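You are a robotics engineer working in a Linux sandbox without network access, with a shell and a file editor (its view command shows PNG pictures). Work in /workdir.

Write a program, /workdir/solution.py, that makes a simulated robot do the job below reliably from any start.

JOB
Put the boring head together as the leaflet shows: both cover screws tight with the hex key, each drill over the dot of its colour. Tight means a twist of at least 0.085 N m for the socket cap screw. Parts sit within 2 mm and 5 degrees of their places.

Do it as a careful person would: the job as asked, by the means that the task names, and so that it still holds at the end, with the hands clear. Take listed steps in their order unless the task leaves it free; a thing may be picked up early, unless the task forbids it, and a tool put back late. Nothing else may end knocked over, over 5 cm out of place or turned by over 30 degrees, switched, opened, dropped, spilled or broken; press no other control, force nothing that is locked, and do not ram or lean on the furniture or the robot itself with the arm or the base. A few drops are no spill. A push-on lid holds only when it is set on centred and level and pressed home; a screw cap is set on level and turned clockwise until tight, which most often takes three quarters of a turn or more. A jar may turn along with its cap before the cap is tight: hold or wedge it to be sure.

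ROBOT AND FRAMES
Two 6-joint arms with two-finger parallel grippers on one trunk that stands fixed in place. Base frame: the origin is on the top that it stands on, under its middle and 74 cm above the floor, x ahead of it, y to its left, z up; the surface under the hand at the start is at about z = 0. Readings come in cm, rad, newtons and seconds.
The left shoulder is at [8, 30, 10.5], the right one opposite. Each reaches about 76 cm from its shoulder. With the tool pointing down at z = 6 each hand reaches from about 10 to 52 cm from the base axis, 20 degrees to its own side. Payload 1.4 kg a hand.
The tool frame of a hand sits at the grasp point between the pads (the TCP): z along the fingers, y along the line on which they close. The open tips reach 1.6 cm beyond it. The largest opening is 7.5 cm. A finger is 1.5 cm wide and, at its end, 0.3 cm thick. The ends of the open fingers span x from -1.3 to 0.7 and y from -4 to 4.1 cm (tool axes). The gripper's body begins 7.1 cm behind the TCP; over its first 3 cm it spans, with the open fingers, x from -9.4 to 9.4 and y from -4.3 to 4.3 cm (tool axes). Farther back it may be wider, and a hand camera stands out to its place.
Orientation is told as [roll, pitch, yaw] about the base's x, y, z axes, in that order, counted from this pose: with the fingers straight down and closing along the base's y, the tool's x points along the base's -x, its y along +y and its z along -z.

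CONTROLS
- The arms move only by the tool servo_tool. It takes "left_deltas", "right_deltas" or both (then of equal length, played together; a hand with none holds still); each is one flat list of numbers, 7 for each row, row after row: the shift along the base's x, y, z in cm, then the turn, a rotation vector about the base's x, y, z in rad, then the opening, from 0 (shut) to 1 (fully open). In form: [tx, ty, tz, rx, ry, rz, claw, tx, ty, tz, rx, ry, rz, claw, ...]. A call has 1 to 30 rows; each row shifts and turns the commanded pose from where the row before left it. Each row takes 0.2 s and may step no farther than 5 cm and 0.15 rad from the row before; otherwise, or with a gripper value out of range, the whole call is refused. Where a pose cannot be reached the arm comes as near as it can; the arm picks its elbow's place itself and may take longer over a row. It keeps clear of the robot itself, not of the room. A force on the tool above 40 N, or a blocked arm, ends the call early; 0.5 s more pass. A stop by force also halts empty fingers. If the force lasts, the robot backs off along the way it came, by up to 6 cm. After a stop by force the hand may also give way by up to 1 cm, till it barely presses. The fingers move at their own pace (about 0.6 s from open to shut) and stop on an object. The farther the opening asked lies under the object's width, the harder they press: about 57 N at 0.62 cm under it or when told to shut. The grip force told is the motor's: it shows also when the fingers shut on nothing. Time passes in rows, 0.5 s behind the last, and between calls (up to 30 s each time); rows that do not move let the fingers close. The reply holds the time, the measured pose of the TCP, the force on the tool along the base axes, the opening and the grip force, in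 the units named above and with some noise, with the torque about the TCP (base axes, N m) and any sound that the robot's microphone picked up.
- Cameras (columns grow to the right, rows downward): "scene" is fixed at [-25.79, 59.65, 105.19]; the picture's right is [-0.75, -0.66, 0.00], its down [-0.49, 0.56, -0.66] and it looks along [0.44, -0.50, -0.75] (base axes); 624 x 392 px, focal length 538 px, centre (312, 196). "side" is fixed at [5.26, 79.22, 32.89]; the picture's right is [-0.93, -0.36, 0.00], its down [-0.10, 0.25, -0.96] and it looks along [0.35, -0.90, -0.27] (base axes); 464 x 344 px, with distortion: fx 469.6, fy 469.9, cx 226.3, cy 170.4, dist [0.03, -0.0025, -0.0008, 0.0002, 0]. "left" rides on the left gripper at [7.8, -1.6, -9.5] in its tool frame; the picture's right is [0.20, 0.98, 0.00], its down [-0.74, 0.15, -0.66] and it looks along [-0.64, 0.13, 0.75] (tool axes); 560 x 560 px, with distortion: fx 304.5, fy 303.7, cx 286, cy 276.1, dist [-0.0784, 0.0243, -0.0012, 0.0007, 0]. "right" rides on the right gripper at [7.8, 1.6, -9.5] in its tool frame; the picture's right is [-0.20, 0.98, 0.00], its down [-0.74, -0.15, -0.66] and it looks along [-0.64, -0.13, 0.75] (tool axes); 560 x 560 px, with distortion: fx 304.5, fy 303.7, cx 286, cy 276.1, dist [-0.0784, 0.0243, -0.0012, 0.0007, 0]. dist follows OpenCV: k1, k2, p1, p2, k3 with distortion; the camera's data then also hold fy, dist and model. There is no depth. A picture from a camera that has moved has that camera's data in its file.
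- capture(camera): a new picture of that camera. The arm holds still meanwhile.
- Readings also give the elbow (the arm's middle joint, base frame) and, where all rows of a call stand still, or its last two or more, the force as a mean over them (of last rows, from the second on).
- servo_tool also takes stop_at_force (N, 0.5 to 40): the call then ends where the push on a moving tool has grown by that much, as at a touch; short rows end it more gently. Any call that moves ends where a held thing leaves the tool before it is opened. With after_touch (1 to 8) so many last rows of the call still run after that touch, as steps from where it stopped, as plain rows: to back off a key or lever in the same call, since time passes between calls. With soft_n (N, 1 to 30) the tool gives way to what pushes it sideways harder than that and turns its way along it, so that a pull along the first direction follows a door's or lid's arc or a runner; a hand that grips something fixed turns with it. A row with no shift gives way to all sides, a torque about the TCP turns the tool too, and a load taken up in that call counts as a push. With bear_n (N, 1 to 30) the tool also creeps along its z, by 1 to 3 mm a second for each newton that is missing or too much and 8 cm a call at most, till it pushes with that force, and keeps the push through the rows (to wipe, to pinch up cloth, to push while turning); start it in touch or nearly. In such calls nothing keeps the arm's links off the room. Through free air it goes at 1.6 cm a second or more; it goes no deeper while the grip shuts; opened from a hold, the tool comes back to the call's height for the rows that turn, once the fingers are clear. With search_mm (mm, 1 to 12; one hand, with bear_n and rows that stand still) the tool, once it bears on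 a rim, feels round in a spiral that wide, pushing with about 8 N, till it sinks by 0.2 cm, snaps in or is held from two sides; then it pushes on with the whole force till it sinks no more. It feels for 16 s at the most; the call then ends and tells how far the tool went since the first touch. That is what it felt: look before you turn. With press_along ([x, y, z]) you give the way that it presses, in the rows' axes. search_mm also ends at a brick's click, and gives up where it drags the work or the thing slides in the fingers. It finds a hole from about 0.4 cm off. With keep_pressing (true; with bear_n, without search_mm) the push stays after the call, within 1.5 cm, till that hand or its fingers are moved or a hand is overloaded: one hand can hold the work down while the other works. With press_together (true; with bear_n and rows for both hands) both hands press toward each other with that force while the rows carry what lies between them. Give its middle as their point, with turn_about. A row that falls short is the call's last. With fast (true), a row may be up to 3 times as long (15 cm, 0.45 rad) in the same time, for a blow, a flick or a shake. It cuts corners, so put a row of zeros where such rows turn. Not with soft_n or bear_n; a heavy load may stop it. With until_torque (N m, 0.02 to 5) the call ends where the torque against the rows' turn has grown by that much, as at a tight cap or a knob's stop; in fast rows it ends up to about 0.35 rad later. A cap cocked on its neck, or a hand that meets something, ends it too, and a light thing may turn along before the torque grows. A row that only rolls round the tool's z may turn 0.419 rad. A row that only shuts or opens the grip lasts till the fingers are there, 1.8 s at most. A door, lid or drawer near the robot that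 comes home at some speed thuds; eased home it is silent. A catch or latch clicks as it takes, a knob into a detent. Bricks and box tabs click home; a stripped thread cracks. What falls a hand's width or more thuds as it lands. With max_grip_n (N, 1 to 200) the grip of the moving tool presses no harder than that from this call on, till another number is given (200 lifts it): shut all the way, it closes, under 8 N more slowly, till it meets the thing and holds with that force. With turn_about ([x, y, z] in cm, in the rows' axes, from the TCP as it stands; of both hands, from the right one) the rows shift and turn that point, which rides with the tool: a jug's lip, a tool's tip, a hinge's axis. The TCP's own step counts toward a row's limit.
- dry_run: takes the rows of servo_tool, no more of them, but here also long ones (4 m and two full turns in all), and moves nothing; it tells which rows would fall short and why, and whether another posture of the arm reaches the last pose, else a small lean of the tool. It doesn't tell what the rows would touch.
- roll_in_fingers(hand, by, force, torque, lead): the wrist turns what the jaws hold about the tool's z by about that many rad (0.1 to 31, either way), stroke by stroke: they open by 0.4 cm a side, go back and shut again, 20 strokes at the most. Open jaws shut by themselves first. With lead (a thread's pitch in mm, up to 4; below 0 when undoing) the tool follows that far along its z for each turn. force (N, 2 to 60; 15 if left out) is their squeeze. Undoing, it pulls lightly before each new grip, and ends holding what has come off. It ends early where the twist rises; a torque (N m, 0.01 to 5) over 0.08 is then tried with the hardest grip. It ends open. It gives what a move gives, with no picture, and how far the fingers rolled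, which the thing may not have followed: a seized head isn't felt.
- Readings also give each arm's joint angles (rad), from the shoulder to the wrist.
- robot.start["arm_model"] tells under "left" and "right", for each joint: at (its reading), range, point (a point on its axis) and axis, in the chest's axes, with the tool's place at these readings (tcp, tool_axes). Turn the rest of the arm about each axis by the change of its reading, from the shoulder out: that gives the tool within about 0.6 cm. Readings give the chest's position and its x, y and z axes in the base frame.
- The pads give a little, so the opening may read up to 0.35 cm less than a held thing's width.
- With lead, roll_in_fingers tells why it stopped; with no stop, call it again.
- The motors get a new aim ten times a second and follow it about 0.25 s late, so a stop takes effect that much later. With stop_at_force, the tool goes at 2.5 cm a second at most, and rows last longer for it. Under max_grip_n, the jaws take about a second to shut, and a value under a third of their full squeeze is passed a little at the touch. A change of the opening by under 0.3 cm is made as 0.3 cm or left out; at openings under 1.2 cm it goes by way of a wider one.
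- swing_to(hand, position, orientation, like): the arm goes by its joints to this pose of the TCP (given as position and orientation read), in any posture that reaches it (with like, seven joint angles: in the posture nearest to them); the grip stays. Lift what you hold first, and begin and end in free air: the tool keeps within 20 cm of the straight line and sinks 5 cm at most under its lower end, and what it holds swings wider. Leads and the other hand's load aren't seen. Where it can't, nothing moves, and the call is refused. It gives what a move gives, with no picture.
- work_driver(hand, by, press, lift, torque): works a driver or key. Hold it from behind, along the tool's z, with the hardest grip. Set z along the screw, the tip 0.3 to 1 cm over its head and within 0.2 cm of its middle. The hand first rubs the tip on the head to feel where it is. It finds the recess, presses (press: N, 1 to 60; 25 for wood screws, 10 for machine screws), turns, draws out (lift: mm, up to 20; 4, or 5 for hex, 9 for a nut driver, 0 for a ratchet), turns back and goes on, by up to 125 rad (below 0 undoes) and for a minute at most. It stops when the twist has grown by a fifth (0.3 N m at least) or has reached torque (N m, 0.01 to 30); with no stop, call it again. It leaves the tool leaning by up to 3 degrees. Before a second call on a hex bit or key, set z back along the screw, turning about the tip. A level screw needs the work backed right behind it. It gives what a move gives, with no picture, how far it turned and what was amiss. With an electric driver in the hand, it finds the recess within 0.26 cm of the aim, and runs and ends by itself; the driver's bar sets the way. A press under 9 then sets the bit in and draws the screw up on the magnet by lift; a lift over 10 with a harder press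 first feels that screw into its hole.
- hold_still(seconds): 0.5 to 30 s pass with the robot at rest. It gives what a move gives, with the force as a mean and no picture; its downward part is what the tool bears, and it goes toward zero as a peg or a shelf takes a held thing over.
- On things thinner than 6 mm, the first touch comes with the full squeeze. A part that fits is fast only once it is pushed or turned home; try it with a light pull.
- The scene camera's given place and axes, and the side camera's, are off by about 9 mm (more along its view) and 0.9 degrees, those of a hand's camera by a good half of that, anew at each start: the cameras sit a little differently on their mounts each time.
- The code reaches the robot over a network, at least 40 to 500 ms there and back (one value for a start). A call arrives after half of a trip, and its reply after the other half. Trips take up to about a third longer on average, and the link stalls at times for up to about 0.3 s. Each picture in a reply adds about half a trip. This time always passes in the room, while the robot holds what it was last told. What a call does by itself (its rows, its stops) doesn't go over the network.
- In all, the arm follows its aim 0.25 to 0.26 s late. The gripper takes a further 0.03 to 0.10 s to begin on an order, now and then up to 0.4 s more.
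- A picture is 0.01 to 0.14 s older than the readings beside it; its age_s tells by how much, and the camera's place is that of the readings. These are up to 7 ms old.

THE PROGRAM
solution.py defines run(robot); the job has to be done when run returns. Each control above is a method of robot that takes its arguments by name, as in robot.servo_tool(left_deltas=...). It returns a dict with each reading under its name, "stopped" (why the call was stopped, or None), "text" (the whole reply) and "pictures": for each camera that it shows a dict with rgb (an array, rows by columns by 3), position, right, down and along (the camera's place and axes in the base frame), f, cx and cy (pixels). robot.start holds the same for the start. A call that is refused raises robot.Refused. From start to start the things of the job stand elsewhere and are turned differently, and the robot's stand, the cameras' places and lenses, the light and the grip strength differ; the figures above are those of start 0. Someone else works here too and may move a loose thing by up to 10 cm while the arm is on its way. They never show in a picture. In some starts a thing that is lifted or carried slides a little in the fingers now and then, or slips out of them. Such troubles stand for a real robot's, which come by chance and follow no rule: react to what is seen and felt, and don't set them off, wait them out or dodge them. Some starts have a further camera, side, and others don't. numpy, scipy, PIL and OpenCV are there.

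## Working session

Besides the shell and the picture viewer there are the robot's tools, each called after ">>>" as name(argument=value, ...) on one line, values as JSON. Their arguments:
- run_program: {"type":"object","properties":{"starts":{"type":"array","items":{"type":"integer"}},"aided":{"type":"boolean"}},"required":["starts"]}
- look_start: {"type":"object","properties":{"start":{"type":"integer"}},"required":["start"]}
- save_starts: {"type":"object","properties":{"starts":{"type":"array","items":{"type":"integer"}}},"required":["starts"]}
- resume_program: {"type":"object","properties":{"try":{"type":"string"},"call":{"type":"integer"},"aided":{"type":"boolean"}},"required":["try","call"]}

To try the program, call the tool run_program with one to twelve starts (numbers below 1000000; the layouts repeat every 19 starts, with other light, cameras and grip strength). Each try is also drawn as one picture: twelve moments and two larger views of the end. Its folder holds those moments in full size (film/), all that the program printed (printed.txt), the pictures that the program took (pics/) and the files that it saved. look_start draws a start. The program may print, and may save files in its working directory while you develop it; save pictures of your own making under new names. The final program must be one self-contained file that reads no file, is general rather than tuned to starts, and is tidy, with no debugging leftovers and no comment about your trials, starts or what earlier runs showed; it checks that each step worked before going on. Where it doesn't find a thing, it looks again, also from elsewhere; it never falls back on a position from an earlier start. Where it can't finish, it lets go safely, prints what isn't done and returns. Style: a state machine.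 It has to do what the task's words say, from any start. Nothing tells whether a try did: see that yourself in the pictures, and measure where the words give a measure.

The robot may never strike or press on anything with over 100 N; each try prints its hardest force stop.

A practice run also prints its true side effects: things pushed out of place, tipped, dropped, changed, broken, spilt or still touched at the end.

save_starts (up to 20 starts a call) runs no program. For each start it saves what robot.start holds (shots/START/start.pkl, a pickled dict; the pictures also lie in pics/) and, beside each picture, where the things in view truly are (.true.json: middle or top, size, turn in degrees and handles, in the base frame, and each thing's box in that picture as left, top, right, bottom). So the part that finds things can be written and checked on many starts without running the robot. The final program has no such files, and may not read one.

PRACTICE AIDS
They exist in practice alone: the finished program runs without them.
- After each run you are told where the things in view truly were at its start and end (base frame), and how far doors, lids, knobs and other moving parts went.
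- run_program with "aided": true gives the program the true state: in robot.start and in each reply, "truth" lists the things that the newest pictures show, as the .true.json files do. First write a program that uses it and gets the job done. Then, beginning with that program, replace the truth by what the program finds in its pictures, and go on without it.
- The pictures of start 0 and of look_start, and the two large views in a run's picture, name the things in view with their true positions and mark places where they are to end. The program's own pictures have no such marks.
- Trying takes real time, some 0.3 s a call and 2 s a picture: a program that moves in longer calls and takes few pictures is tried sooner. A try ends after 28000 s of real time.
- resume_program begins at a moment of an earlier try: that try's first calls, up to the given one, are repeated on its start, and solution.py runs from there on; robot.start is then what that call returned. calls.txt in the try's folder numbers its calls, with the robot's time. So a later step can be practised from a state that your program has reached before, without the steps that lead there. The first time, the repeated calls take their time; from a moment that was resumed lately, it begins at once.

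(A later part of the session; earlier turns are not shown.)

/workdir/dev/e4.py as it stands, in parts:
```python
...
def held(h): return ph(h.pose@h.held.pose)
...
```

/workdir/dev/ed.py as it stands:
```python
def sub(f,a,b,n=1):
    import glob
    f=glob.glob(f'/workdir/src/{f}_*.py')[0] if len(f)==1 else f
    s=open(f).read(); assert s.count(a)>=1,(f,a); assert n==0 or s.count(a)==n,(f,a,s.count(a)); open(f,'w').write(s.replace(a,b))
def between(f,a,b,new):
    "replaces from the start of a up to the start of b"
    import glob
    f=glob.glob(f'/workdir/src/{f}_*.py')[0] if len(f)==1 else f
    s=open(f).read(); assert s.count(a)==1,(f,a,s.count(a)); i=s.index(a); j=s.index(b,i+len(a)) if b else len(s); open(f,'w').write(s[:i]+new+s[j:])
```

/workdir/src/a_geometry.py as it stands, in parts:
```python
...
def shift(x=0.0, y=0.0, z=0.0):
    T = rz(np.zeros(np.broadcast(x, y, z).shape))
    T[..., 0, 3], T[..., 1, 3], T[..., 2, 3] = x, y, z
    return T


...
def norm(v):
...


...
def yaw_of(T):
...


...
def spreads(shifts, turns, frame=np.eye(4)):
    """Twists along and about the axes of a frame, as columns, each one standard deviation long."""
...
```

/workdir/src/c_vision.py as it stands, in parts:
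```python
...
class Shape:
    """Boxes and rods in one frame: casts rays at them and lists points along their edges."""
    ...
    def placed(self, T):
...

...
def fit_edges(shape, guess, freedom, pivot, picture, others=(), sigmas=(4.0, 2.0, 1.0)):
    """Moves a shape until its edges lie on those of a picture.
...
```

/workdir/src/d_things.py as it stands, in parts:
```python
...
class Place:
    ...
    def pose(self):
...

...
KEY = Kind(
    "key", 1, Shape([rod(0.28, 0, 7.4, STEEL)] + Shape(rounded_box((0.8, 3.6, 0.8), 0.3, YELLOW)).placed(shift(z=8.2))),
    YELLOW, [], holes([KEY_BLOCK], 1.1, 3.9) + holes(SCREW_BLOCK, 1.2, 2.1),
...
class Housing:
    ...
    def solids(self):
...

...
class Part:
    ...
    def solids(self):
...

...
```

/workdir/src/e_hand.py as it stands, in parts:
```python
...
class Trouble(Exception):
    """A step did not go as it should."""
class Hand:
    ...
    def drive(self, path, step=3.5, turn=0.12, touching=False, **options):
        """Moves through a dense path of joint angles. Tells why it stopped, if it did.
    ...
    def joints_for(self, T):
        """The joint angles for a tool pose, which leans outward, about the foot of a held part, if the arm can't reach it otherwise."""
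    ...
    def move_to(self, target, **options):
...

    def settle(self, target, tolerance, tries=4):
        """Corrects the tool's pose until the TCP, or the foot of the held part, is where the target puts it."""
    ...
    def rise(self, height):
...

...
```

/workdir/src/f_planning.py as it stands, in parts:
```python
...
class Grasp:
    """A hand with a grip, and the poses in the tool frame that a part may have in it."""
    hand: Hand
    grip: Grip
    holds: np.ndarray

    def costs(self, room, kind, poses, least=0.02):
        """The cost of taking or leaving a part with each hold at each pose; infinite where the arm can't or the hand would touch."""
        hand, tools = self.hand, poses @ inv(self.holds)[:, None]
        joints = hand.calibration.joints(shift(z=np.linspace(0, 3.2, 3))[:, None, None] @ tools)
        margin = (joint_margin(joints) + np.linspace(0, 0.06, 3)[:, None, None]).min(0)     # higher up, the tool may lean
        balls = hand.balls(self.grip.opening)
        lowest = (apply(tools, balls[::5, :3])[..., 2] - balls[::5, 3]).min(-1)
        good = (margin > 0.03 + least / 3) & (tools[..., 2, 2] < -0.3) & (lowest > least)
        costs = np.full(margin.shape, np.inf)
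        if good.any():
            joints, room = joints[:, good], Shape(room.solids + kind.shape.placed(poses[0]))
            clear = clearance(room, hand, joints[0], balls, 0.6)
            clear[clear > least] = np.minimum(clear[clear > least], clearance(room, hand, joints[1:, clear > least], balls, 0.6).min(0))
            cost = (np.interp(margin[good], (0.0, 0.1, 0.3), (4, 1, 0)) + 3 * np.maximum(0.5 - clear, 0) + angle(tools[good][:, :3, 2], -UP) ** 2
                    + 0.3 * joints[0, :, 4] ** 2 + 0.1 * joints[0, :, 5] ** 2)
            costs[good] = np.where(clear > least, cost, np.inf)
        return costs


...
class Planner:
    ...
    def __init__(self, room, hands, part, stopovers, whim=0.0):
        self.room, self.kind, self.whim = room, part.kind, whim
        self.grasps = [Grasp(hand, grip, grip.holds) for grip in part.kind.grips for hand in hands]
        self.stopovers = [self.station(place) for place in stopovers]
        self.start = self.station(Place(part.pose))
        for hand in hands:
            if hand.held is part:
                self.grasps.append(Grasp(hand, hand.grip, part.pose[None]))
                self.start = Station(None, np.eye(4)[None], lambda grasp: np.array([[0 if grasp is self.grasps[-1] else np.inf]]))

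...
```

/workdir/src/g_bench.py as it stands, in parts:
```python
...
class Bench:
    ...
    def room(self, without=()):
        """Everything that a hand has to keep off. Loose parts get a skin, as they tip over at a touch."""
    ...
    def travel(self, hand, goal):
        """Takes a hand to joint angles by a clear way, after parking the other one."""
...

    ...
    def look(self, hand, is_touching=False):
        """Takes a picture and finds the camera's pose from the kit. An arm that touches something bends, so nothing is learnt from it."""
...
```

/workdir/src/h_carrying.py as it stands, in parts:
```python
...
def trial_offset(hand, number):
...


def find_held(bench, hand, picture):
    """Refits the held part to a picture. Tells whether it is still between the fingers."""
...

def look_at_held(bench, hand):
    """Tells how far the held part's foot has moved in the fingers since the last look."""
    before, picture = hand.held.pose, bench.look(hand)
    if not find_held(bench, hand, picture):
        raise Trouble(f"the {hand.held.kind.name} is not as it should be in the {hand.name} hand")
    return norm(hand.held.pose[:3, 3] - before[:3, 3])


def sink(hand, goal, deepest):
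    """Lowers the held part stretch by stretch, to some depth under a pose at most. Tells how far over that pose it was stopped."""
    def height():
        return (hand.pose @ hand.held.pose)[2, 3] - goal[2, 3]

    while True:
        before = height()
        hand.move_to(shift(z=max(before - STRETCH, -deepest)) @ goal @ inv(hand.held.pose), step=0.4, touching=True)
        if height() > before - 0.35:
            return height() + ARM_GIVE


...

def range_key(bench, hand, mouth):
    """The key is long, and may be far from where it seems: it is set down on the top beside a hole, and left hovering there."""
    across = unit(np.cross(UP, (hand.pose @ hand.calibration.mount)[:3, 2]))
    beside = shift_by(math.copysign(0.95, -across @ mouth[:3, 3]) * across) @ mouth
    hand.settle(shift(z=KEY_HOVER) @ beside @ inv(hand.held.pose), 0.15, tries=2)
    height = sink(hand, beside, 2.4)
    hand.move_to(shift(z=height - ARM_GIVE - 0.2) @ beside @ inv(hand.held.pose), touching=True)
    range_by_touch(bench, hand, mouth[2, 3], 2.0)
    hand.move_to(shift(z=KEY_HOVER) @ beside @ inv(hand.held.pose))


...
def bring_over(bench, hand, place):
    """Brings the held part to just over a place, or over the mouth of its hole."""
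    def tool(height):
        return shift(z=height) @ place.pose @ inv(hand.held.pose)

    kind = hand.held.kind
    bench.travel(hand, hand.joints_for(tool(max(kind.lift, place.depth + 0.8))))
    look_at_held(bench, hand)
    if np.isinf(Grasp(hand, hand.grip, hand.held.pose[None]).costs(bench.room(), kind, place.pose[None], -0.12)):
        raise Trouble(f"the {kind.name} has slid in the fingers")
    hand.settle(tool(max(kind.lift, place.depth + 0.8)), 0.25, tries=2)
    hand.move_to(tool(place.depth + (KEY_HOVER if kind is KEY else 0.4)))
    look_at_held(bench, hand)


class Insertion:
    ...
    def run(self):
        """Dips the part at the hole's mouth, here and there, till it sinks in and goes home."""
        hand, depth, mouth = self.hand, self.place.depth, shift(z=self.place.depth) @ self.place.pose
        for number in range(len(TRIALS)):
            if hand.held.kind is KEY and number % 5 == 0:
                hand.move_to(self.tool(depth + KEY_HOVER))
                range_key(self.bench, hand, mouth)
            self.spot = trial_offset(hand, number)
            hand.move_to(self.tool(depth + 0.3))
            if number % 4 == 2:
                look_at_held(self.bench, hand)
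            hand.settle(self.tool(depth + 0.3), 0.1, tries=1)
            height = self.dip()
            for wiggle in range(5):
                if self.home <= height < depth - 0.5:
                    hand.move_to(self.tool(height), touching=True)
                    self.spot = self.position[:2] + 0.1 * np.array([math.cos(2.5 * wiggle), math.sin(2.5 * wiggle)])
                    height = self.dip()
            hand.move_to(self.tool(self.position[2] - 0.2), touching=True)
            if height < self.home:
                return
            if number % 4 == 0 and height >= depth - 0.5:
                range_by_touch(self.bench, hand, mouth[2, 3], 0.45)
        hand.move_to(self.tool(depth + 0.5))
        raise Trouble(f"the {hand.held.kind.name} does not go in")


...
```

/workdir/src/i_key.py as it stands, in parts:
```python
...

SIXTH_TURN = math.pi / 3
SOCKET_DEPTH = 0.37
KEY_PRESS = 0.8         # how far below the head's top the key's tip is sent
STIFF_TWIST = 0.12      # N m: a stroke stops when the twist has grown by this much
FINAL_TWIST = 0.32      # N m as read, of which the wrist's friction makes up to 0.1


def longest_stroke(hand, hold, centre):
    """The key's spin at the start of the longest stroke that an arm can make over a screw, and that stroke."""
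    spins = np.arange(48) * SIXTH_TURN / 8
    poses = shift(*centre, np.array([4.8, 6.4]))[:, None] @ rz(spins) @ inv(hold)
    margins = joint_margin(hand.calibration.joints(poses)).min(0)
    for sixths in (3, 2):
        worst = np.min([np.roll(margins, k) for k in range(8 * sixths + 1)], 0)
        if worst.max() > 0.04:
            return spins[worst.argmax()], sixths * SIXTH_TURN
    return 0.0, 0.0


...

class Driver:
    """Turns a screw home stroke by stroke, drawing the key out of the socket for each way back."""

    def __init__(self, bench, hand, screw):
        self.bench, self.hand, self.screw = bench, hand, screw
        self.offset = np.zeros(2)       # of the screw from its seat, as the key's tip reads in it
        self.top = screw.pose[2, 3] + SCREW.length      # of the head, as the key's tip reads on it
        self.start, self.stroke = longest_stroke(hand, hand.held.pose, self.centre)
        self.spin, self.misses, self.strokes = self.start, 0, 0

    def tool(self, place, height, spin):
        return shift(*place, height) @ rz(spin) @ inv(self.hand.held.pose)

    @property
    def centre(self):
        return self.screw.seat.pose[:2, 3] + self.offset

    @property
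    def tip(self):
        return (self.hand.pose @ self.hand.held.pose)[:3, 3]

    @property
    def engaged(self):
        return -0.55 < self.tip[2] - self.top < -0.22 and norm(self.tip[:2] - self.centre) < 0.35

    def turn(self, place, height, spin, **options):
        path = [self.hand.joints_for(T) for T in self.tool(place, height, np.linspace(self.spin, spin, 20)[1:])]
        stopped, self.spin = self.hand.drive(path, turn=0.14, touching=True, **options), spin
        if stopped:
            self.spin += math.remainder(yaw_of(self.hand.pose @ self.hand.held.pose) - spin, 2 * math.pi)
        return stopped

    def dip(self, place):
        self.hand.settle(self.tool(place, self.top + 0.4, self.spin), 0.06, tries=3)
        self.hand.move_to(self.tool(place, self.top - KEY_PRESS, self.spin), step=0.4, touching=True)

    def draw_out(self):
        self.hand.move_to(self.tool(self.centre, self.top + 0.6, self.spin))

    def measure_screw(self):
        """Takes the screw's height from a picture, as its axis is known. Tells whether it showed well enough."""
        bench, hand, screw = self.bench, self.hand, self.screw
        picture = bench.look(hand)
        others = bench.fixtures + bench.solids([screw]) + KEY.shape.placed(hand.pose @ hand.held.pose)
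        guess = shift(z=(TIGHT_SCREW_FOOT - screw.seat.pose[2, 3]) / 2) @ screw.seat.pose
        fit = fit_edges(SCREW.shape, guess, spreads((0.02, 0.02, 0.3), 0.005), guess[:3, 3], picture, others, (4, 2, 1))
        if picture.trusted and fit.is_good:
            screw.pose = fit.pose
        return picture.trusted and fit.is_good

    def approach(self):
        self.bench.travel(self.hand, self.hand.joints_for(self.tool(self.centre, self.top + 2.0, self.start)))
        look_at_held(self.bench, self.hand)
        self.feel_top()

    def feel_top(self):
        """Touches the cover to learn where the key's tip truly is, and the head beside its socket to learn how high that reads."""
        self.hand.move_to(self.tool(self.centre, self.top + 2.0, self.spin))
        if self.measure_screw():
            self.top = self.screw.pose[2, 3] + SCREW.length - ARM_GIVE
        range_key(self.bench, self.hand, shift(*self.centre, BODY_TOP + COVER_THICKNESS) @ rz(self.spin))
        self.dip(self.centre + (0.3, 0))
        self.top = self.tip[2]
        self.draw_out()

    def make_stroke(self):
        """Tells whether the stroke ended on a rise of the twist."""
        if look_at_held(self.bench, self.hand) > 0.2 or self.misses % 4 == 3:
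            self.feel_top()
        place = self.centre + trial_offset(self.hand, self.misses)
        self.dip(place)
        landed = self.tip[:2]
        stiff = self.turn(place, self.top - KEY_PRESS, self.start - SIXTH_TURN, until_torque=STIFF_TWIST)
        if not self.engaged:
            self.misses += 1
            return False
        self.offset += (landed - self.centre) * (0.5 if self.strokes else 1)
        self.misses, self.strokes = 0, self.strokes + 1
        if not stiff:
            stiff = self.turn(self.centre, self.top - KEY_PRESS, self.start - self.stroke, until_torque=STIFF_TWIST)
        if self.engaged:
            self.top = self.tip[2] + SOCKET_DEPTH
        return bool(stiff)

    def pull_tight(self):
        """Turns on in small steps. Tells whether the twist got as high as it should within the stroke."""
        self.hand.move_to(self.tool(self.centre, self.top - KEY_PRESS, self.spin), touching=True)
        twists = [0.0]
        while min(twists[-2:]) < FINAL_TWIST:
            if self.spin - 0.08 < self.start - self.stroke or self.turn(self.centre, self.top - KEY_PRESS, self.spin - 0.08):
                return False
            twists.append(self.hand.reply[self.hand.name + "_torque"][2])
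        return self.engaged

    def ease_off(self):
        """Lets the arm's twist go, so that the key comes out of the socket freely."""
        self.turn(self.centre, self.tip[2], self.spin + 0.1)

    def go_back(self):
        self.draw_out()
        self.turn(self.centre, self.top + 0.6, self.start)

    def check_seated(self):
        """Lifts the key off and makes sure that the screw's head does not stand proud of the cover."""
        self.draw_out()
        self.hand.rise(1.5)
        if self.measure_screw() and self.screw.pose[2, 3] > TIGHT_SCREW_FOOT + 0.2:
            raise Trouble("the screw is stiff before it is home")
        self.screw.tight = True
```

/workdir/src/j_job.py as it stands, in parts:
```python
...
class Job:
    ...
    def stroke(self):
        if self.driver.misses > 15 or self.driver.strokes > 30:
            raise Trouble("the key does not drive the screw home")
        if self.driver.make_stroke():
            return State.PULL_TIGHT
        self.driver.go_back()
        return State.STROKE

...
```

```bash
cd /workdir/dev; cat > /tmp/p3.py <<'EOF'
from ed import *
between('i','SIXTH_TURN = ','def longest_stroke','''SIXTH_TURN = math.pi / 3
SEEK_TURN = SIXTH_TURN / 3      # made on the head to find the socket; in a longer one the tip would walk off
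THREAD_PITCH = 0.15
KEY_PRESS = 0.8         # how far below the head's top the key's tip is sent
STIFF_TWIST = 0.12      # N m: a stroke stops when the twist has grown by this much
FINAL_TWIST = 0.32      # N m as read, of which the wrist's friction makes up to 0.1


''')
between('i','class Driver:',None,'''class Driver:
    """Turns a screw home stroke by stroke, drawing the key out of the socket for each way back."""

    def __init__(self, bench, hand, screw):
        self.bench, self.hand, self.screw = bench, hand, screw
        self.offset = np.zeros(2)       # of the screw from its seat, as the key's tip reads in it
        self.start = self.stroke = self.spin = 0.0
        self.misses = self.strokes = 0

    def tool(self, place, height, spin):
        return shift(*place, height) @ rz(spin) @ inv(self.hand.held.pose)

    @property
    def centre(self):
        return self.screw.seat.pose[:2, 3] + self.offset

    @property
    def top(self):
        """The height that the key's tip reads when it bears on the head."""
        return self.screw.pose[2, 3] + SCREW.length - ARM_GIVE

    @property
    def tip(self):
        return (self.hand.pose @ self.hand.held.pose)[:3, 3]

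    @property
    def engaged(self):
        return -0.6 < self.tip[2] - self.top < -0.19 and norm(self.tip[:2] - self.centre) < 0.55

    def turn(self, place, height, spin, **options):
        path = [self.hand.joints_for(T) for T in self.tool(place, height, np.linspace(self.spin, spin, 20)[1:])]
        stopped, self.spin = self.hand.drive(path, turn=0.14, touching=True, **options), spin
        if stopped:
            self.spin += math.remainder(yaw_of(self.hand.pose @ self.hand.held.pose) - spin, 2 * math.pi)
        return stopped

    def draw_out(self):
        """Straight up, as the tip may be beside the head."""
        self.hand.move_to(self.tool(self.tip[:2], self.top + 0.7, self.spin))

    def set_screw_foot(self, height):
        seat = self.screw.seat.pose
        self.screw.pose = shift(z=np.clip(height, TIGHT_SCREW_FOOT, seat[2, 3]) - seat[2, 3]) @ seat

    def measure(self):
        """Refits the key, and the screw's height, as its axis is known. Tells whether the screw showed well enough."""
        bench, hand, screw = self.bench, self.hand, self.screw
        picture = look_at_held(bench, hand)
        others = bench.fixtures + bench.solids([screw]) + KEY.shape.placed(hand.pose @ hand.held.pose)
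        guess = shift(z=(TIGHT_SCREW_FOOT - screw.seat.pose[2, 3]) / 2) @ screw.seat.pose
        fit = fit_edges(SCREW.shape, guess, spreads((0.03, 0.03, 0.3), 0.005), guess[:3, 3], picture, others, (4, 2, 1))
        if picture.trusted and fit.is_good:
            self.set_screw_foot(fit.pose[2, 3])
        return picture.trusted and fit.is_good

    def approach(self):
        """Brings the key over the screw, and learns by a touch on the cover where its tip truly is."""
        self.start, self.stroke = longest_stroke(self.hand, self.hand.held.pose, self.centre)
        if not self.stroke:
            raise Trouble("the arm can't turn the key as it sits in the fingers")
        self.spin = self.start
        self.bench.travel(self.hand, self.hand.joints_for(self.tool(self.centre, self.top + 2.0, self.spin)))
        self.measure()
        range_key(self.bench, self.hand, shift(*self.centre, BODY_TOP + COVER_THICKNESS) @ rz(self.spin), 1.2)

    def make_stroke(self):
        """Tells whether the stroke ended on a rise of the twist."""
        before = self.hand.held.pose
        self.measure()
        if norm((self.hand.held.pose - before)[:3, 3]) > 0.2 or self.misses % 6 == 5:
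            self.approach()
        place, first = self.centre + 0.6 * trial_offset(self.hand, self.misses), self.start - self.misses % 3 * SEEK_TURN
        if first != self.spin:
            self.turn(place, self.top + 0.7, first)
        self.hand.settle(self.tool(place, self.top + 0.45, first), 0.06, tries=3)
        self.hand.move_to(self.tool(place, self.top - KEY_PRESS, first), step=0.4, touching=True)
        landed = self.tip[:2]
        stiff = self.turn(place, self.top - KEY_PRESS, first - SEEK_TURN, until_torque=STIFF_TWIST)
        if not self.engaged:
            self.misses += 1
            return False
        self.offset += (landed - self.centre) / (self.strokes + 2)
        self.misses, self.strokes = 0, self.strokes + 1
        stiff = stiff or self.turn(self.centre, self.top - KEY_PRESS, self.start - self.stroke, until_torque=STIFF_TWIST)
        self.set_screw_foot(self.screw.pose[2, 3] - THREAD_PITCH * (first - self.spin) / (2 * math.pi))
        return bool(stiff)

    def pull_tight(self):
        """Turns on in small steps. Tells whether the twist got as high as it should within the stroke."""
        self.hand.move_to(self.tool(self.centre, self.top - KEY_PRESS, self.spin), touching=True)
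        twists = [0.0]
        while min(twists[-2:]) < FINAL_TWIST:
            if self.spin - 0.08 < self.start - self.stroke or self.turn(self.centre, self.top - KEY_PRESS, self.spin - 0.08):
                return False
            twists.append(self.hand.reply[self.hand.name + "_torque"][2])
        return self.engaged

    def ease_off(self):
        """Lets the arm's twist go, so that the key comes out of the socket freely."""
        self.turn(self.centre, self.tip[2], self.spin + 0.1)

    def go_back(self):
        self.draw_out()
        self.turn(self.centre, self.top + 0.7, self.start)

    def check_seated(self):
        """Lifts the key off and makes sure that the screw's head does not stand proud of the cover."""
        self.draw_out()
        self.hand.rise(1.5)
        if self.measure() and self.screw.pose[2, 3] > TIGHT_SCREW_FOOT + 0.2:
            raise Trouble("the screw is stiff before it is home")
        self.screw.tight = True


''')
between('h','def look_at_held','def sink(','''def look_at_held(bench, hand):
    picture = bench.look(hand)
    if not find_held(bench, hand, picture):
        raise Trouble(f"the {hand.held.kind.name} is not as it should be in the {hand.name} hand")
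    return picture


''')
sub('h','def range_key(bench, hand, mouth):','def range_key(bench, hand, mouth, aside):')
sub('h','math.copysign(0.95, ','math.copysign(aside, ')
sub('h','range_key(self.bench, hand, mouth)','range_key(self.bench, hand, mouth, 0.9)')
sub('h','Grasp(hand, hand.grip, hand.held.pose[None]).costs','Grasp(hand, hand.grip, hand.held.pose[None], is_made=True).costs')
sub('f','''    holds: np.ndarray

''','''    holds: np.ndarray
    is_made: bool = False       # the part is in the fingers already, so they have room around it

''')
sub('f','Shape(room.solids + kind.shape.placed(poses[0]))','room if self.is_made else Shape(room.solids + kind.shape.placed(poses[0]))')
sub('f','Grasp(hand, hand.grip, part.pose[None])','Grasp(hand, hand.grip, part.pose[None], is_made=True)')
sub('d','Shape([rod(0.28, 0, 7.4, STEEL)]','Shape([rod(0.28, 0.07, 7.4, STEEL)]')
sub('j','self.driver.misses > 15 or','self.driver.misses > 17 or')
EOF
PYTHONPATH=$PYTHONPATH:. python /tmp/p3.py; python -c "import e4"; grep -h "slipped out" ../runs/0[23]*/log.txt | grep TROUBLE | awk '{print $3,$5,$7,$8}' | sort | uniq -c | sort -k3 | awk '{print $2,$3,$4}' | tr '\n' ';'; ls ../runs | wc -l; ls ../runs | tr '\n' ' '
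```

```text
1373s bring red;130s bring spindle;169s bring spindle;176s bring spindle;81s bring spindle;97s bring spindle;224s recover spindle;259s recover spindle;439s take cover;602s take cover;236s take spindle;88s take spindle;62
002_start13 003_start0 004_start0 005_start18 005_start3 006_start10 006_start13 006_start15 007_start19 007_start32 008_start1 009_start2 009_start3 010_start3 011_start3 012_start3 013_start3 014_start3 015_start3 016_start3 017_start3 018_start3 019_start3 020_start3 021_start3 022_start3 023_start3 024_start3 025_start3 026_start3 027_start3 028_start1 028_start2 028_start4 028_start5 029_start38 029_start44 029_start45 029_start46 029_start47 029_start48 029_start49 029_start50 030_start51 030_start52 030_start53 030_start54 030_start55 030_start56 030_start57 030_start58 030_start59 031_start0 032_start60 032_start61 032_start62 032_start70 032_start72 032_start75 032_start76 032_start77 032_start78 
```

```bash
cd /workdir; ls; wc -l src/*.py; ls dev; cat solution.py; cat dev/e4.py
```

```text
dev
old
pics
runs
shots
solution.py
src
start0
v
   117 src/a_geometry.py
   133 src/b_arm.py
   366 src/c_vision.py
   325 src/d_things.py
   138 src/e_hand.py
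   205 src/f_planning.py
   449 src/g_bench.py
   228 src/h_carrying.py
   147 src/i_key.py
   310 src/j_job.py
  2418 total
__pycache__
ba0.py
calib0.py
col.py
core.py
crop.py
dims.pkl
dims.py
dims2.py
dims3.py
dims4.py
dims5.pkl
dims5.py
dips.py
e1.py
e2.py
e3.py
e4.py
e5.py
ed.py
fake.py
fing.py
fr.py
grip0.py
harness.py
hs.py
ins.py
k.py
kd.py
kin.py
leaf.py
lg.py
mont.py
ov.py
plan0.py
rep.py
s
show.py
stats.py
stock.py
strip.py
t1.py
t2.py
t3.py
t4.py
t5.py
tr.py
trials.py
walk.py
import sys; sys.path.insert(0,'/workdir/dev')
from e4 import *
def run(robot):
    Dev.limit=2600; launch(robot, lambda r: Job(r).run())
from harness import *
from plan0 import desc, truth_parts
def rd(h):
    r=h.reply; return f"F{np.array(r[h.name+'_wrist_force'])} T{np.array(r[h.name+'_torque'])} w{h.width:.2f}"
def held(h): return ph(h.pose@h.held.pose)
def org(b):
    k=SHOULDERS['left']@inv(b.hands[0].calibration.shoulder); return (32.5 if k[0,3]<35 else 37.5, 5*round(k[1,3]/5))
def truths(b):
    t=Dev.truth
    if not t: return []
    if isinstance(t,dict): t=t.get('things',t)
    return truth_parts([x for x in t if 'centre' in x and 'yaw' in x and 'tilt' in x],org(b))
def err(b,kind,T):
    m=apply(T,kind.middle); c=[p for p in truths(b) if p.kind is kind]
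    if not c: return '(no truth)'
    p=min(c,key=lambda p:norm(p.middle-m))
    return f'(err {m-p.middle} true t{math.degrees(tilt_of(p.pose)):.0f})' if norm(p.middle-m)<2 else '(FALSE?)'
def pm(p): return f"{p.kind.name}{p.middle.round(1)}t{math.degrees(tilt_of(p.pose)):.0f}"+('*' if p.seat else '')
def hook(obj,name):
    def deco(f):
        o=getattr(obj,name); setattr(obj,name,lambda *a,**k: f(o,*a,**k))
    return deco
@hook(core,'find_held')
def _(o,b,h,p):
    old=h.held.pose; ok=o(b,h,p); f,g=Dev.all[-2:]; k=shift(z=h.grip.height)
    dbg('  held',ok,f'firm s{f.support:.2f} n{f.count} slid s{g.support:.2f}',dd(h.held.pose@k,old@k),held(h),err(b,h.held.kind,h.pose@h.held.pose)); return ok
@hook(Hand,'move_to')
def _(o,h,T,**k):
    o(h,T,**k)
    if k.get('touching') and h.held: dbg('    touch',(T@h.held.pose)[:3,3],held(h),rd(h))
@hook(Driver,'turn')
def _(o,d,*a,**k):
    s=o(d,*a,**k); dbg('    turned',bool(s),held(d.hand),f'top {d.top:.2f} c{d.centre} spin {d.spin:.2f}',rd(d.hand)) if k or a[1]<d.top else 0
    return s
@hook(Bench,'take_stock')
def _(o,b,p,*a):
    old={q:q.seat for q in b.parts}; o(b,p,*a)
    s=''.join(f' +{pm(q)}{err(b,q.kind,q.pose)}' for q in b.parts if q not in old)+''.join(f' -{pm(q)}' for q in old if q not in b.parts)
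    s+=''.join(f' ={pm(q)}{err(b,q.kind,q.pose)}' for q in old if q in b.parts and old[q] is not q.seat)
    if s or not p.trusted: dbg('  stock',s if p.trusted else 'untrusted')
@hook(Job,'begin')
def _(o,j,part,chain,drives=False):
    dbg('PLAN',j.step,'|',pm(part) if not j.bench.holder else 'held '+part.kind.name,desc(chain)); return o(j,part,chain,drives)
def watch(name):
    @hook(Job,name)
    def _(o,j):
        if name=='choose': os.makedirs(Dev.out+'/s',exist_ok=True); save(j,f'{Dev.out}/s/{Dev.n}.pkl')
        elif name not in ('stroke','bring','insert'): dbg(name.upper())
        try: return o(j)
        except Trouble as t: dbg('TROUBLE',name,t); raise
for _s in State:
    if _s is not State.DONE: watch(_s.name.lower())
def quick():
    @hook(Job,'stroke')
    def _(o,j):
        j.driver.screw.tight=True; j.hand.rise(1.5); return State.CHOOSE
def go(j,state=State.CHOOSE):
    j.locate=lambda: state; j.run()
def pack(parts): return [(p.kind.name,p.pose,None if p.seat is None else p.seat.housing.seats[p.kind].index(p.seat),p.tight) for p in parts]
@hook(Bench,'look')
def _(o,b,h,**k):
    p=o(b,h,**k)
    with open(Dev.out+'/looks.pkl','ab') as f:
        pickle.dump(dict(n=Dev.n,npic=Dev.npic,hand=h.name,pose=p.pose,trusted=p.trusted,tint=p.tint,mount=h.calibration.mount,width=h.width,org=org(b),
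            held=h.held and (h.held.kind.name,h.pose@h.held.pose),parts=pack(b.parts),truth=pack(truths(b)),fixtures=b.surroundings,housing=b.housing.pose),f)
    return p
@hook(Bench,'move_housing')
def _(o,b,T):
    t=[p for p in truths(b) if p.kind is COVER and abs(p.pose[0,3])<2]
    dbg('  housing',T[:2,3],f'{math.degrees(yaw_of(T)):.2f}',t and f'cover {t[0].pose[:2,3]}'); o(b,T)
@hook(core,'range_by_touch')
def _(o,b,h,z,m):
    old=h.pose@h.held.pose; o(b,h,z,m); dbg('  ranged',dd(h.pose@h.held.pose,old),f's{Dev.last.support:.2f}',err(b,h.held.kind,h.pose@h.held.pose))
@hook(Job,'nudge')
def _(o,j):
    dbg('  push',pm(j.part),j.push.hand.name,ph(j.push.start),j.push.way,j.push.cost); return o(j)
def chaos(robot,p=0.25,kinds=KINDS,most=4):
    "lets go of held parts on their way, to practise what follows a fall"
    rnd=np.random.default_rng(int(robot.start['pictures']['scene']['rgb'].sum())); n=[0]
    @hook(Bench,'follow')
    def _(o,b,h,path):
        if h.held and h.held.kind in kinds and len(path)>4 and n[0]<most and rnd.random()<(p if h.held.kind is not COVER else 2*p):
            n[0]+=1; h.drive(path[1:rnd.integers(3,len(path))]); dbg('CHAOS',h.held.kind.name,held(h))
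            h.open_to(h.width+2); h.open_to(0); raise Trouble('chaos: still held')
        o(b,h,path)
```

```bash
cd /workdir; cat src/i_key.py
```

```text
# ---------------------------------------------------------------------------
# Driving a screw with the key
# ---------------------------------------------------------------------------

SIXTH_TURN = math.pi / 3
SEEK_TURN = SIXTH_TURN / 3      # made on the head to find the socket; in a longer one the tip would walk off
THREAD_PITCH = 0.15
KEY_PRESS = 0.8         # how far below the head's top the key's tip is sent
STIFF_TWIST = 0.12      # N m: a stroke stops when the twist has grown by this much
FINAL_TWIST = 0.32      # N m as read, of which the wrist's friction makes up to 0.1


def longest_stroke(hand, hold, centre):
    """The key's spin at the start of the longest stroke that an arm can make over a screw, and that stroke."""
    spins = np.arange(48) * SIXTH_TURN / 8
    poses = shift(*centre, np.array([4.8, 6.4]))[:, None] @ rz(spins) @ inv(hold)
    margins = joint_margin(hand.calibration.joints(poses)).min(0)
    for sixths in (3, 2):
        worst = np.min([np.roll(margins, k) for k in range(8 * sixths + 1)], 0)
        if worst.max() > 0.04:
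            return spins[worst.argmax()], sixths * SIXTH_TURN
    return 0.0, 0.0


def driving_station(place):
    """The station of the key over a screw: it needs a grip on the handle and an arm that can make a good stroke."""
    def costs(grasp):
        strokes = [longest_stroke(grasp.hand, hold, place.pose[:2, 3])[1] * (grasp.grip is HANDLE_GRIP) for hold in grasp.holds]
        return np.array([[4 * (math.pi / stroke - 1) if stroke else np.inf] * 2 for stroke in strokes])

    return Station(place, KEY.spins(place.pose), cache(costs))


class Driver:
    """Turns a screw home stroke by stroke, drawing the key out of the socket for each way back."""

    def __init__(self, bench, hand, screw):
        self.bench, self.hand, self.screw = bench, hand, screw
        self.offset = np.zeros(2)       # of the screw from its seat, as the key's tip reads in it
        self.start = self.stroke = self.spin = 0.0
        self.misses = self.strokes = 0

    def tool(self, place, height, spin):
        return shift(*place, height) @ rz(spin) @ inv(self.hand.held.pose)

    @property
    def centre(self):
        return self.screw.seat.pose[:2, 3] + self.offset

    @property
    def top(self):
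        """The height that the key's tip reads when it bears on the head."""
        return self.screw.pose[2, 3] + SCREW.length - ARM_GIVE

    @property
    def tip(self):
        return (self.hand.pose @ self.hand.held.pose)[:3, 3]

    @property
    def engaged(self):
        return -0.6 < self.tip[2] - self.top < -0.19 and norm(self.tip[:2] - self.centre) < 0.55

    def turn(self, place, height, spin, **options):
        path = [self.hand.joints_for(T) for T in self.tool(place, height, np.linspace(self.spin, spin, 20)[1:])]
        stopped, self.spin = self.hand.drive(path, turn=0.14, touching=True, **options), spin
        if stopped:
            self.spin += math.remainder(yaw_of(self.hand.pose @ self.hand.held.pose) - spin, 2 * math.pi)
        return stopped

    def draw_out(self):
        """Straight up, as the tip may be beside the head."""
        self.hand.move_to(self.tool(self.tip[:2], self.top + 0.7, self.spin))

    def set_screw_foot(self, height):
        seat = self.screw.seat.pose
        self.screw.pose = shift(z=np.clip(height, TIGHT_SCREW_FOOT, seat[2, 3]) - seat[2, 3]) @ seat

    def measure(self):
        """Refits the key, and the screw's height, as its axis is known. Tells whether the screw showed well enough."""
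        bench, hand, screw = self.bench, self.hand, self.screw
        picture = look_at_held(bench, hand)
        others = bench.fixtures + bench.solids([screw]) + KEY.shape.placed(hand.pose @ hand.held.pose)
        guess = shift(z=(TIGHT_SCREW_FOOT - screw.seat.pose[2, 3]) / 2) @ screw.seat.pose
        fit = fit_edges(SCREW.shape, guess, spreads((0.03, 0.03, 0.3), 0.005), guess[:3, 3], picture, others, (4, 2, 1))
        if picture.trusted and fit.is_good:
            self.set_screw_foot(fit.pose[2, 3])
        return picture.trusted and fit.is_good

    def approach(self):
        """Brings the key over the screw, and learns by a touch on the cover where its tip truly is."""
        self.start, self.stroke = longest_stroke(self.hand, self.hand.held.pose, self.centre)
        if not self.stroke:
            raise Trouble("the arm can't turn the key as it sits in the fingers")
        self.spin = self.start
        self.bench.travel(self.hand, self.hand.joints_for(self.tool(self.centre, self.top + 2.0, self.spin)))
        self.measure()
        range_key(self.bench, self.hand, shift(*self.centre, BODY_TOP + COVER_THICKNESS) @ rz(self.spin), 1.2)

    def make_stroke(self):
        """Tells whether the stroke ended on a rise of the twist."""
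        before = self.hand.held.pose
        self.measure()
        if norm((self.hand.held.pose - before)[:3, 3]) > 0.2 or self.misses % 6 == 5:
            self.approach()
        place, first = self.centre + 0.6 * trial_offset(self.hand, self.misses), self.start - self.misses % 3 * SEEK_TURN
        if first != self.spin:
            self.turn(place, self.top + 0.7, first)
        self.hand.settle(self.tool(place, self.top + 0.45, first), 0.06, tries=3)
        self.hand.move_to(self.tool(place, self.top - KEY_PRESS, first), step=0.4, touching=True)
        landed = self.tip[:2]
        stiff = self.turn(place, self.top - KEY_PRESS, first - SEEK_TURN, until_torque=STIFF_TWIST)
        if not self.engaged:
            self.misses += 1
            return False
        self.offset += (landed - self.centre) / (self.strokes + 2)
        self.misses, self.strokes = 0, self.strokes + 1
        stiff = stiff or self.turn(self.centre, self.top - KEY_PRESS, self.start - self.stroke, until_torque=STIFF_TWIST)
        self.set_screw_foot(self.screw.pose[2, 3] - THREAD_PITCH * (first - self.spin) / (2 * math.pi))
        return bool(stiff)

    def pull_tight(self):
        """Turns on in small steps. Tells whether the twist got as high as it should within the stroke."""
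        self.hand.move_to(self.tool(self.centre, self.top - KEY_PRESS, self.spin), touching=True)
        twists = [0.0]
        while min(twists[-2:]) < FINAL_TWIST:
            if self.spin - 0.08 < self.start - self.stroke or self.turn(self.centre, self.top - KEY_PRESS, self.spin - 0.08):
                return False
            twists.append(self.hand.reply[self.hand.name + "_torque"][2])
        return self.engaged

    def ease_off(self):
        """Lets the arm's twist go, so that the key comes out of the socket freely."""
        self.turn(self.centre, self.tip[2], self.spin + 0.1)

    def go_back(self):
        self.draw_out()
        self.turn(self.centre, self.top + 0.7, self.start)

    def check_seated(self):
        """Lifts the key off and makes sure that the screw's head does not stand proud of the cover."""
        self.draw_out()
        self.hand.rise(1.5)
        if self.measure() and self.screw.pose[2, 3] > TIGHT_SCREW_FOOT + 0.2:
            raise Trouble("the screw is stiff before it is home")
        self.screw.tight = True
```

```bash
cd /workdir; cat src/j_job.py
```

```text
# ---------------------------------------------------------------------------
# The job: a state machine
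# ---------------------------------------------------------------------------

SURVEY_LOOKS = 20       # at most, before the work begins
LOOKS_AFTER_LOSS = 6    # for a part that has got away, while there is other work to do
MOST_LOOKS = 45         # for a part that a step needs
MOST_SETBACKS = 14      # in one step
FINAL_LOOKS = 3


class State(Enum):
    LOCATE = auto()
    CHOOSE = auto()
    SEARCH = auto()
    READ_DOTS = auto()
    NUDGE = auto()
    TAKE = auto()
    BRING = auto()
    INSERT = auto()
    RELEASE = auto()
    APPROACH = auto()
    STROKE = auto()
    PULL_TIGHT = auto()
    RECOVER = auto()
    DUMP = auto()
    INSPECT = auto()
    GIVE_UP = auto()
    FINISH = auto()
    DONE = auto()


@dataclass(frozen=True)
class Step:
    kind: Kind
    place: Place
    drives: bool = False

    def __str__(self):
        where = f"at y = {self.place.offset[1, 3]:.1f} cm in the head"
        if self.kind is KEY:
            return f"tighten the screw {where}" if self.drives else "put the key back into its block"
        return f"put the {self.kind.name} into its place {where}"


class Job:
    def __init__(self, robot):
        self.robot, self.bench, self.key_home = robot, None, None
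        self.step = self.part = self.carry = self.push = self.driver = None
        self.hand, self.when_held = None, State.BRING
        self.looks = 0          # since the last part was taken
        self.setbacks = 0       # in this step
        self.fumbles = 0        # with the part that is held
        self.inspections = 0    # since the last part was taken
        self.given_up = False

    def run(self):
        state = State.LOCATE
        while state is not State.DONE:
            try:
                state = getattr(self, state.name.lower())()
            except (Trouble, self.robot.Refused) as trouble:
                print(f"Setback: {trouble}.")
                self.setbacks += 1
                state = State.RECOVER

    @property
    def whim(self):
        return 0.3 * max(self.setbacks - 1, 0)

    def open_steps(self):
        """What is still to be done, in the leaflet's order."""
        bench, seats = self.bench, self.bench.housing.seats
        steps = [Step(kind, seat) for kind in (SPINDLE, COVER, SCREW) for seat in seats[kind] if not bench.seated(seat)]
        steps += [Step(KEY, seat, drives=True) for seat in seats[SCREW] if not (bench.seated(seat) and bench.seated(seat).tight)]
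        steps += [Step(RED_DRILL if redness > 0 else BLACK_DRILL, seat) for seat, redness in zip(seats[RED_DRILL], bench.redness)
                  if not bench.seated(seat)]
        steps += [Step(PIN, seat) for seat in seats[PIN] if not bench.seated(seat)]
        gaps = [difference(key.pose, KEY.aligned(self.key_home.pose, key.pose)) for key in bench.loose(KEY) if self.key_home]
        if self.key_home and not any(norm(gap[:3]) < 0.5 and norm(gap[3:]) < 0.3 for gap in gaps):
            steps.append(Step(KEY, self.key_home))
        return steps

    def planner(self, part, without=(), keep_clear=None):
        stopovers = [place for place in self.bench.stopovers(part) if keep_clear is None or norm(place.pose[:2, 3] - keep_clear[:2]) > 7]
        return Planner(self.bench.room([part, *without]), self.bench.hands, part, stopovers, self.whim)

    def plan(self, part, step, without=()):
        planner = self.planner(part, without)
        return planner.to(driving_station(step.place) if step.drives else planner.station(step.place))

    def begin(self, part, chain, drives=False):
        self.part, self.carry, self.hand = part, chain[0], chain[0].hand
        self.when_held = State.APPROACH if drives and len(chain) == 1 else State.BRING
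        return self.when_held if self.hand.held else State.TAKE

    def locate(self):
        """Finds the kit in the pictures of the fixed cameras; if need be again, with the hands out of the way."""
        pictures, cameras = self.robot.start["pictures"], [name for name in ("scene", "side") if name in self.robot.start["pictures"]]
        for _ in range(4):
            for name in cameras:
                kit = locate_kit(pictures[name])
                if kit is not None:
                    self.bench = Bench(self.robot, kit)
                    self.hand = self.bench.hands[0]
                    self.hand.open_to(FULL_OPENING)
                    return State.CHOOSE
            self.robot.servo_tool(left_deltas=[-2, 3, 1, 0, 0, 0, 1] * 2, right_deltas=[-2, -3, 1, 0, 0, 0, 1] * 2)
            pictures = {name: self.robot.capture(camera=name)["pictures"][name] for name in cameras}
        print("Not done: nothing of the job, as the kit was not found.")
        return State.DONE

    def choose(self):
        """Decides what to do next from what is known of the bench."""
        bench = self.bench
        is_lacking = any(bench.lacks(kind) for kind in KINDS)
        if not bench.surveyed:
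            if self.looks < SURVEY_LOOKS and (is_lacking or not all(hand.is_calibrated for hand in bench.hands)):
                return State.SEARCH
            bench.surveyed = True
        steps = [step for step in self.open_steps() if not self.given_up or step.place is self.key_home]
        if not steps:
            return State.DUMP if bench.holder else State.INSPECT if self.inspections < FINAL_LOOKS else State.FINISH
        if steps[0] != self.step:
            self.step, self.setbacks = steps[0], 0
        if bench.holder:
            return self.choose_for_held(bench.holder.held, steps)
        if self.step.kind in (RED_DRILL, BLACK_DRILL) and bench.unread_dots.any():
            return State.READ_DOTS if self.looks < MOST_LOOKS else State.GIVE_UP
        if not bench.loose(self.step.kind):
            return State.SEARCH if self.looks < MOST_LOOKS else State.GIVE_UP
        if is_lacking and self.looks < LOOKS_AFTER_LOSS and bench.unseen.sum() > 10:
            return State.SEARCH
        return self.choose_part()

    def choose_for_held(self, part, steps):
        """A held part goes on to its place if its turn has come and it sits well in the fingers, and else aside."""
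        step = next((step for step in steps if step.kind is part.kind and (step == self.step or step.place is self.key_home)), None)
        if step and self.fumbles < 2:
            chain = self.plan(part, step)
            if cost_of(chain) < math.inf:
                return self.begin(part, chain, step.drives)
        chain = self.planner(part).aside()
        return self.begin(part, chain) if self.fumbles < 4 and cost_of(chain) < math.inf else State.DUMP

    def choose_part(self):
        """Picks the part for the step, or one that is in the way."""
        bench, step = self.bench, self.step
        for other in bench.in_the_way(step.kind, step.place):
            chain = self.plan(other, step) if other.kind is step.kind else self.planner(other, keep_clear=other.middle).aside()
            return self.begin(other, chain, step.drives and other.kind is KEY) if cost_of(chain) < math.inf else self.choose_push([other])
        parts, plans = sorted(bench.loose(step.kind), key=lambda part: norm(part.middle - step.place.pose[:3, 3])), []
        for part in parts:
            plans.append((part, self.plan(part, step)))
            if cost_of(plans[-1][1]) < CARRY_COST + 2:
                break
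        part, chain = min(plans, key=lambda plan: cost_of(plan[1]))
        if cost_of(chain) < math.inf:
            return self.begin(part, chain, step.drives)
        for part in parts:
            near = [other for other in bench.parts if other is not part and not other.seat and norm(other.middle - part.middle) < 12]
            if near and cost_of(self.plan(part, step, near)) < math.inf:
                for other in sorted(near, key=lambda other: norm(other.middle - part.middle)):
                    chain = self.planner(other, keep_clear=part.middle).aside()
                    if cost_of(chain) < math.inf:
                        return self.begin(other, chain)
        return self.choose_push(parts)

    def choose_push(self, parts):
        """Parts that can't be gripped are looked at again from close by, and then pushed to where they can."""
        bench = self.bench
        print(f"Setback: there is no way to grip the {parts[0].kind.name}.")
        self.setbacks += 1
        if self.setbacks >= MOST_SETBACKS:
            return State.GIVE_UP
        for self.part in parts * (self.setbacks >= 2):
            self.push = plan_push(bench.room([self.part]), bench.hands, self.part, self.whim)
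            if self.push.cost < math.inf and self.part.seen_from < 30:
                return State.NUDGE
        for part in parts:
            part.seen_from = math.inf
        middles = np.array([part.middle for part in parts])
        return self.look_out(bench.hands, lambda picture: picture.shows(picture.project(middles), FAR / 2) @ norm(middles - picture.eye) ** -2)

    def look_out(self, hands, worth):
        self.looks += 1
        self.hand, joints = self.bench.best_lookout(hands, worth)
        self.hand.open_to(FULL_OPENING)
        self.bench.travel(self.hand, joints)
        self.bench.take_stock(self.bench.look(self.hand))
        return State.CHOOSE

    def search(self):
        bench = self.bench
        if bench.unseen.sum() < 5:
            bench.suspect_everywhere()
        hands = [hand for hand in bench.hands if not hand.is_calibrated]
        return self.look_out(hands if hands and self.looks > 8 else bench.hands, bench.worth_for_search)

    def read_dots(self):
        return self.look_out(self.bench.hands, self.bench.worth_for_dots)

    def inspect(self):
        self.inspections += 1
        return self.look_out(self.bench.hands, self.bench.worth_for_check)

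    def nudge(self):
        self.hand, self.looks = self.push.hand, 0
        nudge(self.bench, self.part, self.push)
        return State.CHOOSE

    def take(self):
        self.looks = self.fumbles = self.inspections = 0
        if self.part.kind is KEY and self.key_home is None:
            is_upright = tilt_of(self.part.pose) < 0.3
            self.key_home = KEY.sockets[0].moved_to(KEY.sockets[0].pose @ rz(is_upright * yaw_of(self.part.pose)))
        take_up(self.bench, self.part, self.carry)
        if self.when_held is State.BRING:
            planner = self.planner(self.hand.held)
            self.carry = planner.carry(planner.start, planner.station(self.carry.put))
        return self.when_held if self.carry.cost < math.inf else State.CHOOSE

    def bring(self):
        bring_over(self.bench, self.hand, self.carry.put)
        return State.INSERT

    def insert(self):
        if self.carry.put.depth:
            Insertion(self.bench, self.hand, self.carry.put).run()
        else:
            set_down(self.hand, self.carry.put)
        return State.RELEASE

    def release(self):
        """Whether the part sits where it should is seen in the picture taken here: a step stays open until it does."""
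        let_go(self.bench, self.hand)
        self.setbacks += 0.5
        return State.CHOOSE if self.setbacks < MOST_SETBACKS else State.GIVE_UP

    def approach(self):
        self.driver = Driver(self.bench, self.hand, self.bench.seated(self.step.place))
        self.driver.approach()
        return State.STROKE

    def stroke(self):
        if self.driver.misses > 17 or self.driver.strokes > 30:
            raise Trouble("the key does not drive the screw home")
        if self.driver.make_stroke():
            return State.PULL_TIGHT
        self.driver.go_back()
        return State.STROKE

    def pull_tight(self):
        is_tight = self.driver.pull_tight()
        self.driver.ease_off()
        if not is_tight:
            self.driver.go_back()
            return State.STROKE
        self.driver.check_seated()
        self.fumbles = 0
        return State.CHOOSE

    def recover(self):
        """Gets the hand clear, finds out whether it still holds its part, and looks at what is there now."""
        bench, hand = self.bench, self.hand
        if self.setbacks >= MOST_SETBACKS:
            return State.GIVE_UP
        if hand.has_lost_hold:
            bench.suspect((hand.pose @ hand.held.pose)[:3, 3])
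            hand.held, self.looks = None, 0
            hand.rise(3)
        self.fumbles += 1
        for _ in range(3):
            if clearance(bench.room(), hand, hand.joints[None], hand.balls())[0] < BERTH / 2:
                hand.rise(2.5)
        if hand.held:
            hand.open_to(0)
            bench.take_stock(bench.look(hand), hand.held.kind.shape.placed(hand.pose @ hand.held.pose))
        else:
            hand.open_to(max(hand.width, 3.5))
            bench.take_stock(bench.look(hand))
        return State.CHOOSE

    def dump(self):
        lay_down(self.bench, self.bench.holder)
        self.looks = 0
        return State.CHOOSE

    def give_up(self):
        """Leaves the assembly as it is; what remains is to put down what is held and to return the key."""
        if self.given_up:
            return State.FINISH
        self.given_up, self.setbacks, self.looks = True, 0, 0
        return State.RECOVER

    def finish(self):
        for hand in self.bench.hands:
            try:
                if hand.held:
                    lay_down(self.bench, hand)
                self.bench.park(hand)
            except (Trouble, self.robot.Refused) as trouble:
                print(f"Not done: clear the {hand.name} hand, as {trouble}.")
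        steps = self.open_steps()
        print("\n".join(f"Not done: {step}." for step in steps) or "The boring head is put together.")
        return State.DONE


def run(robot):
    Job(robot).run()
```

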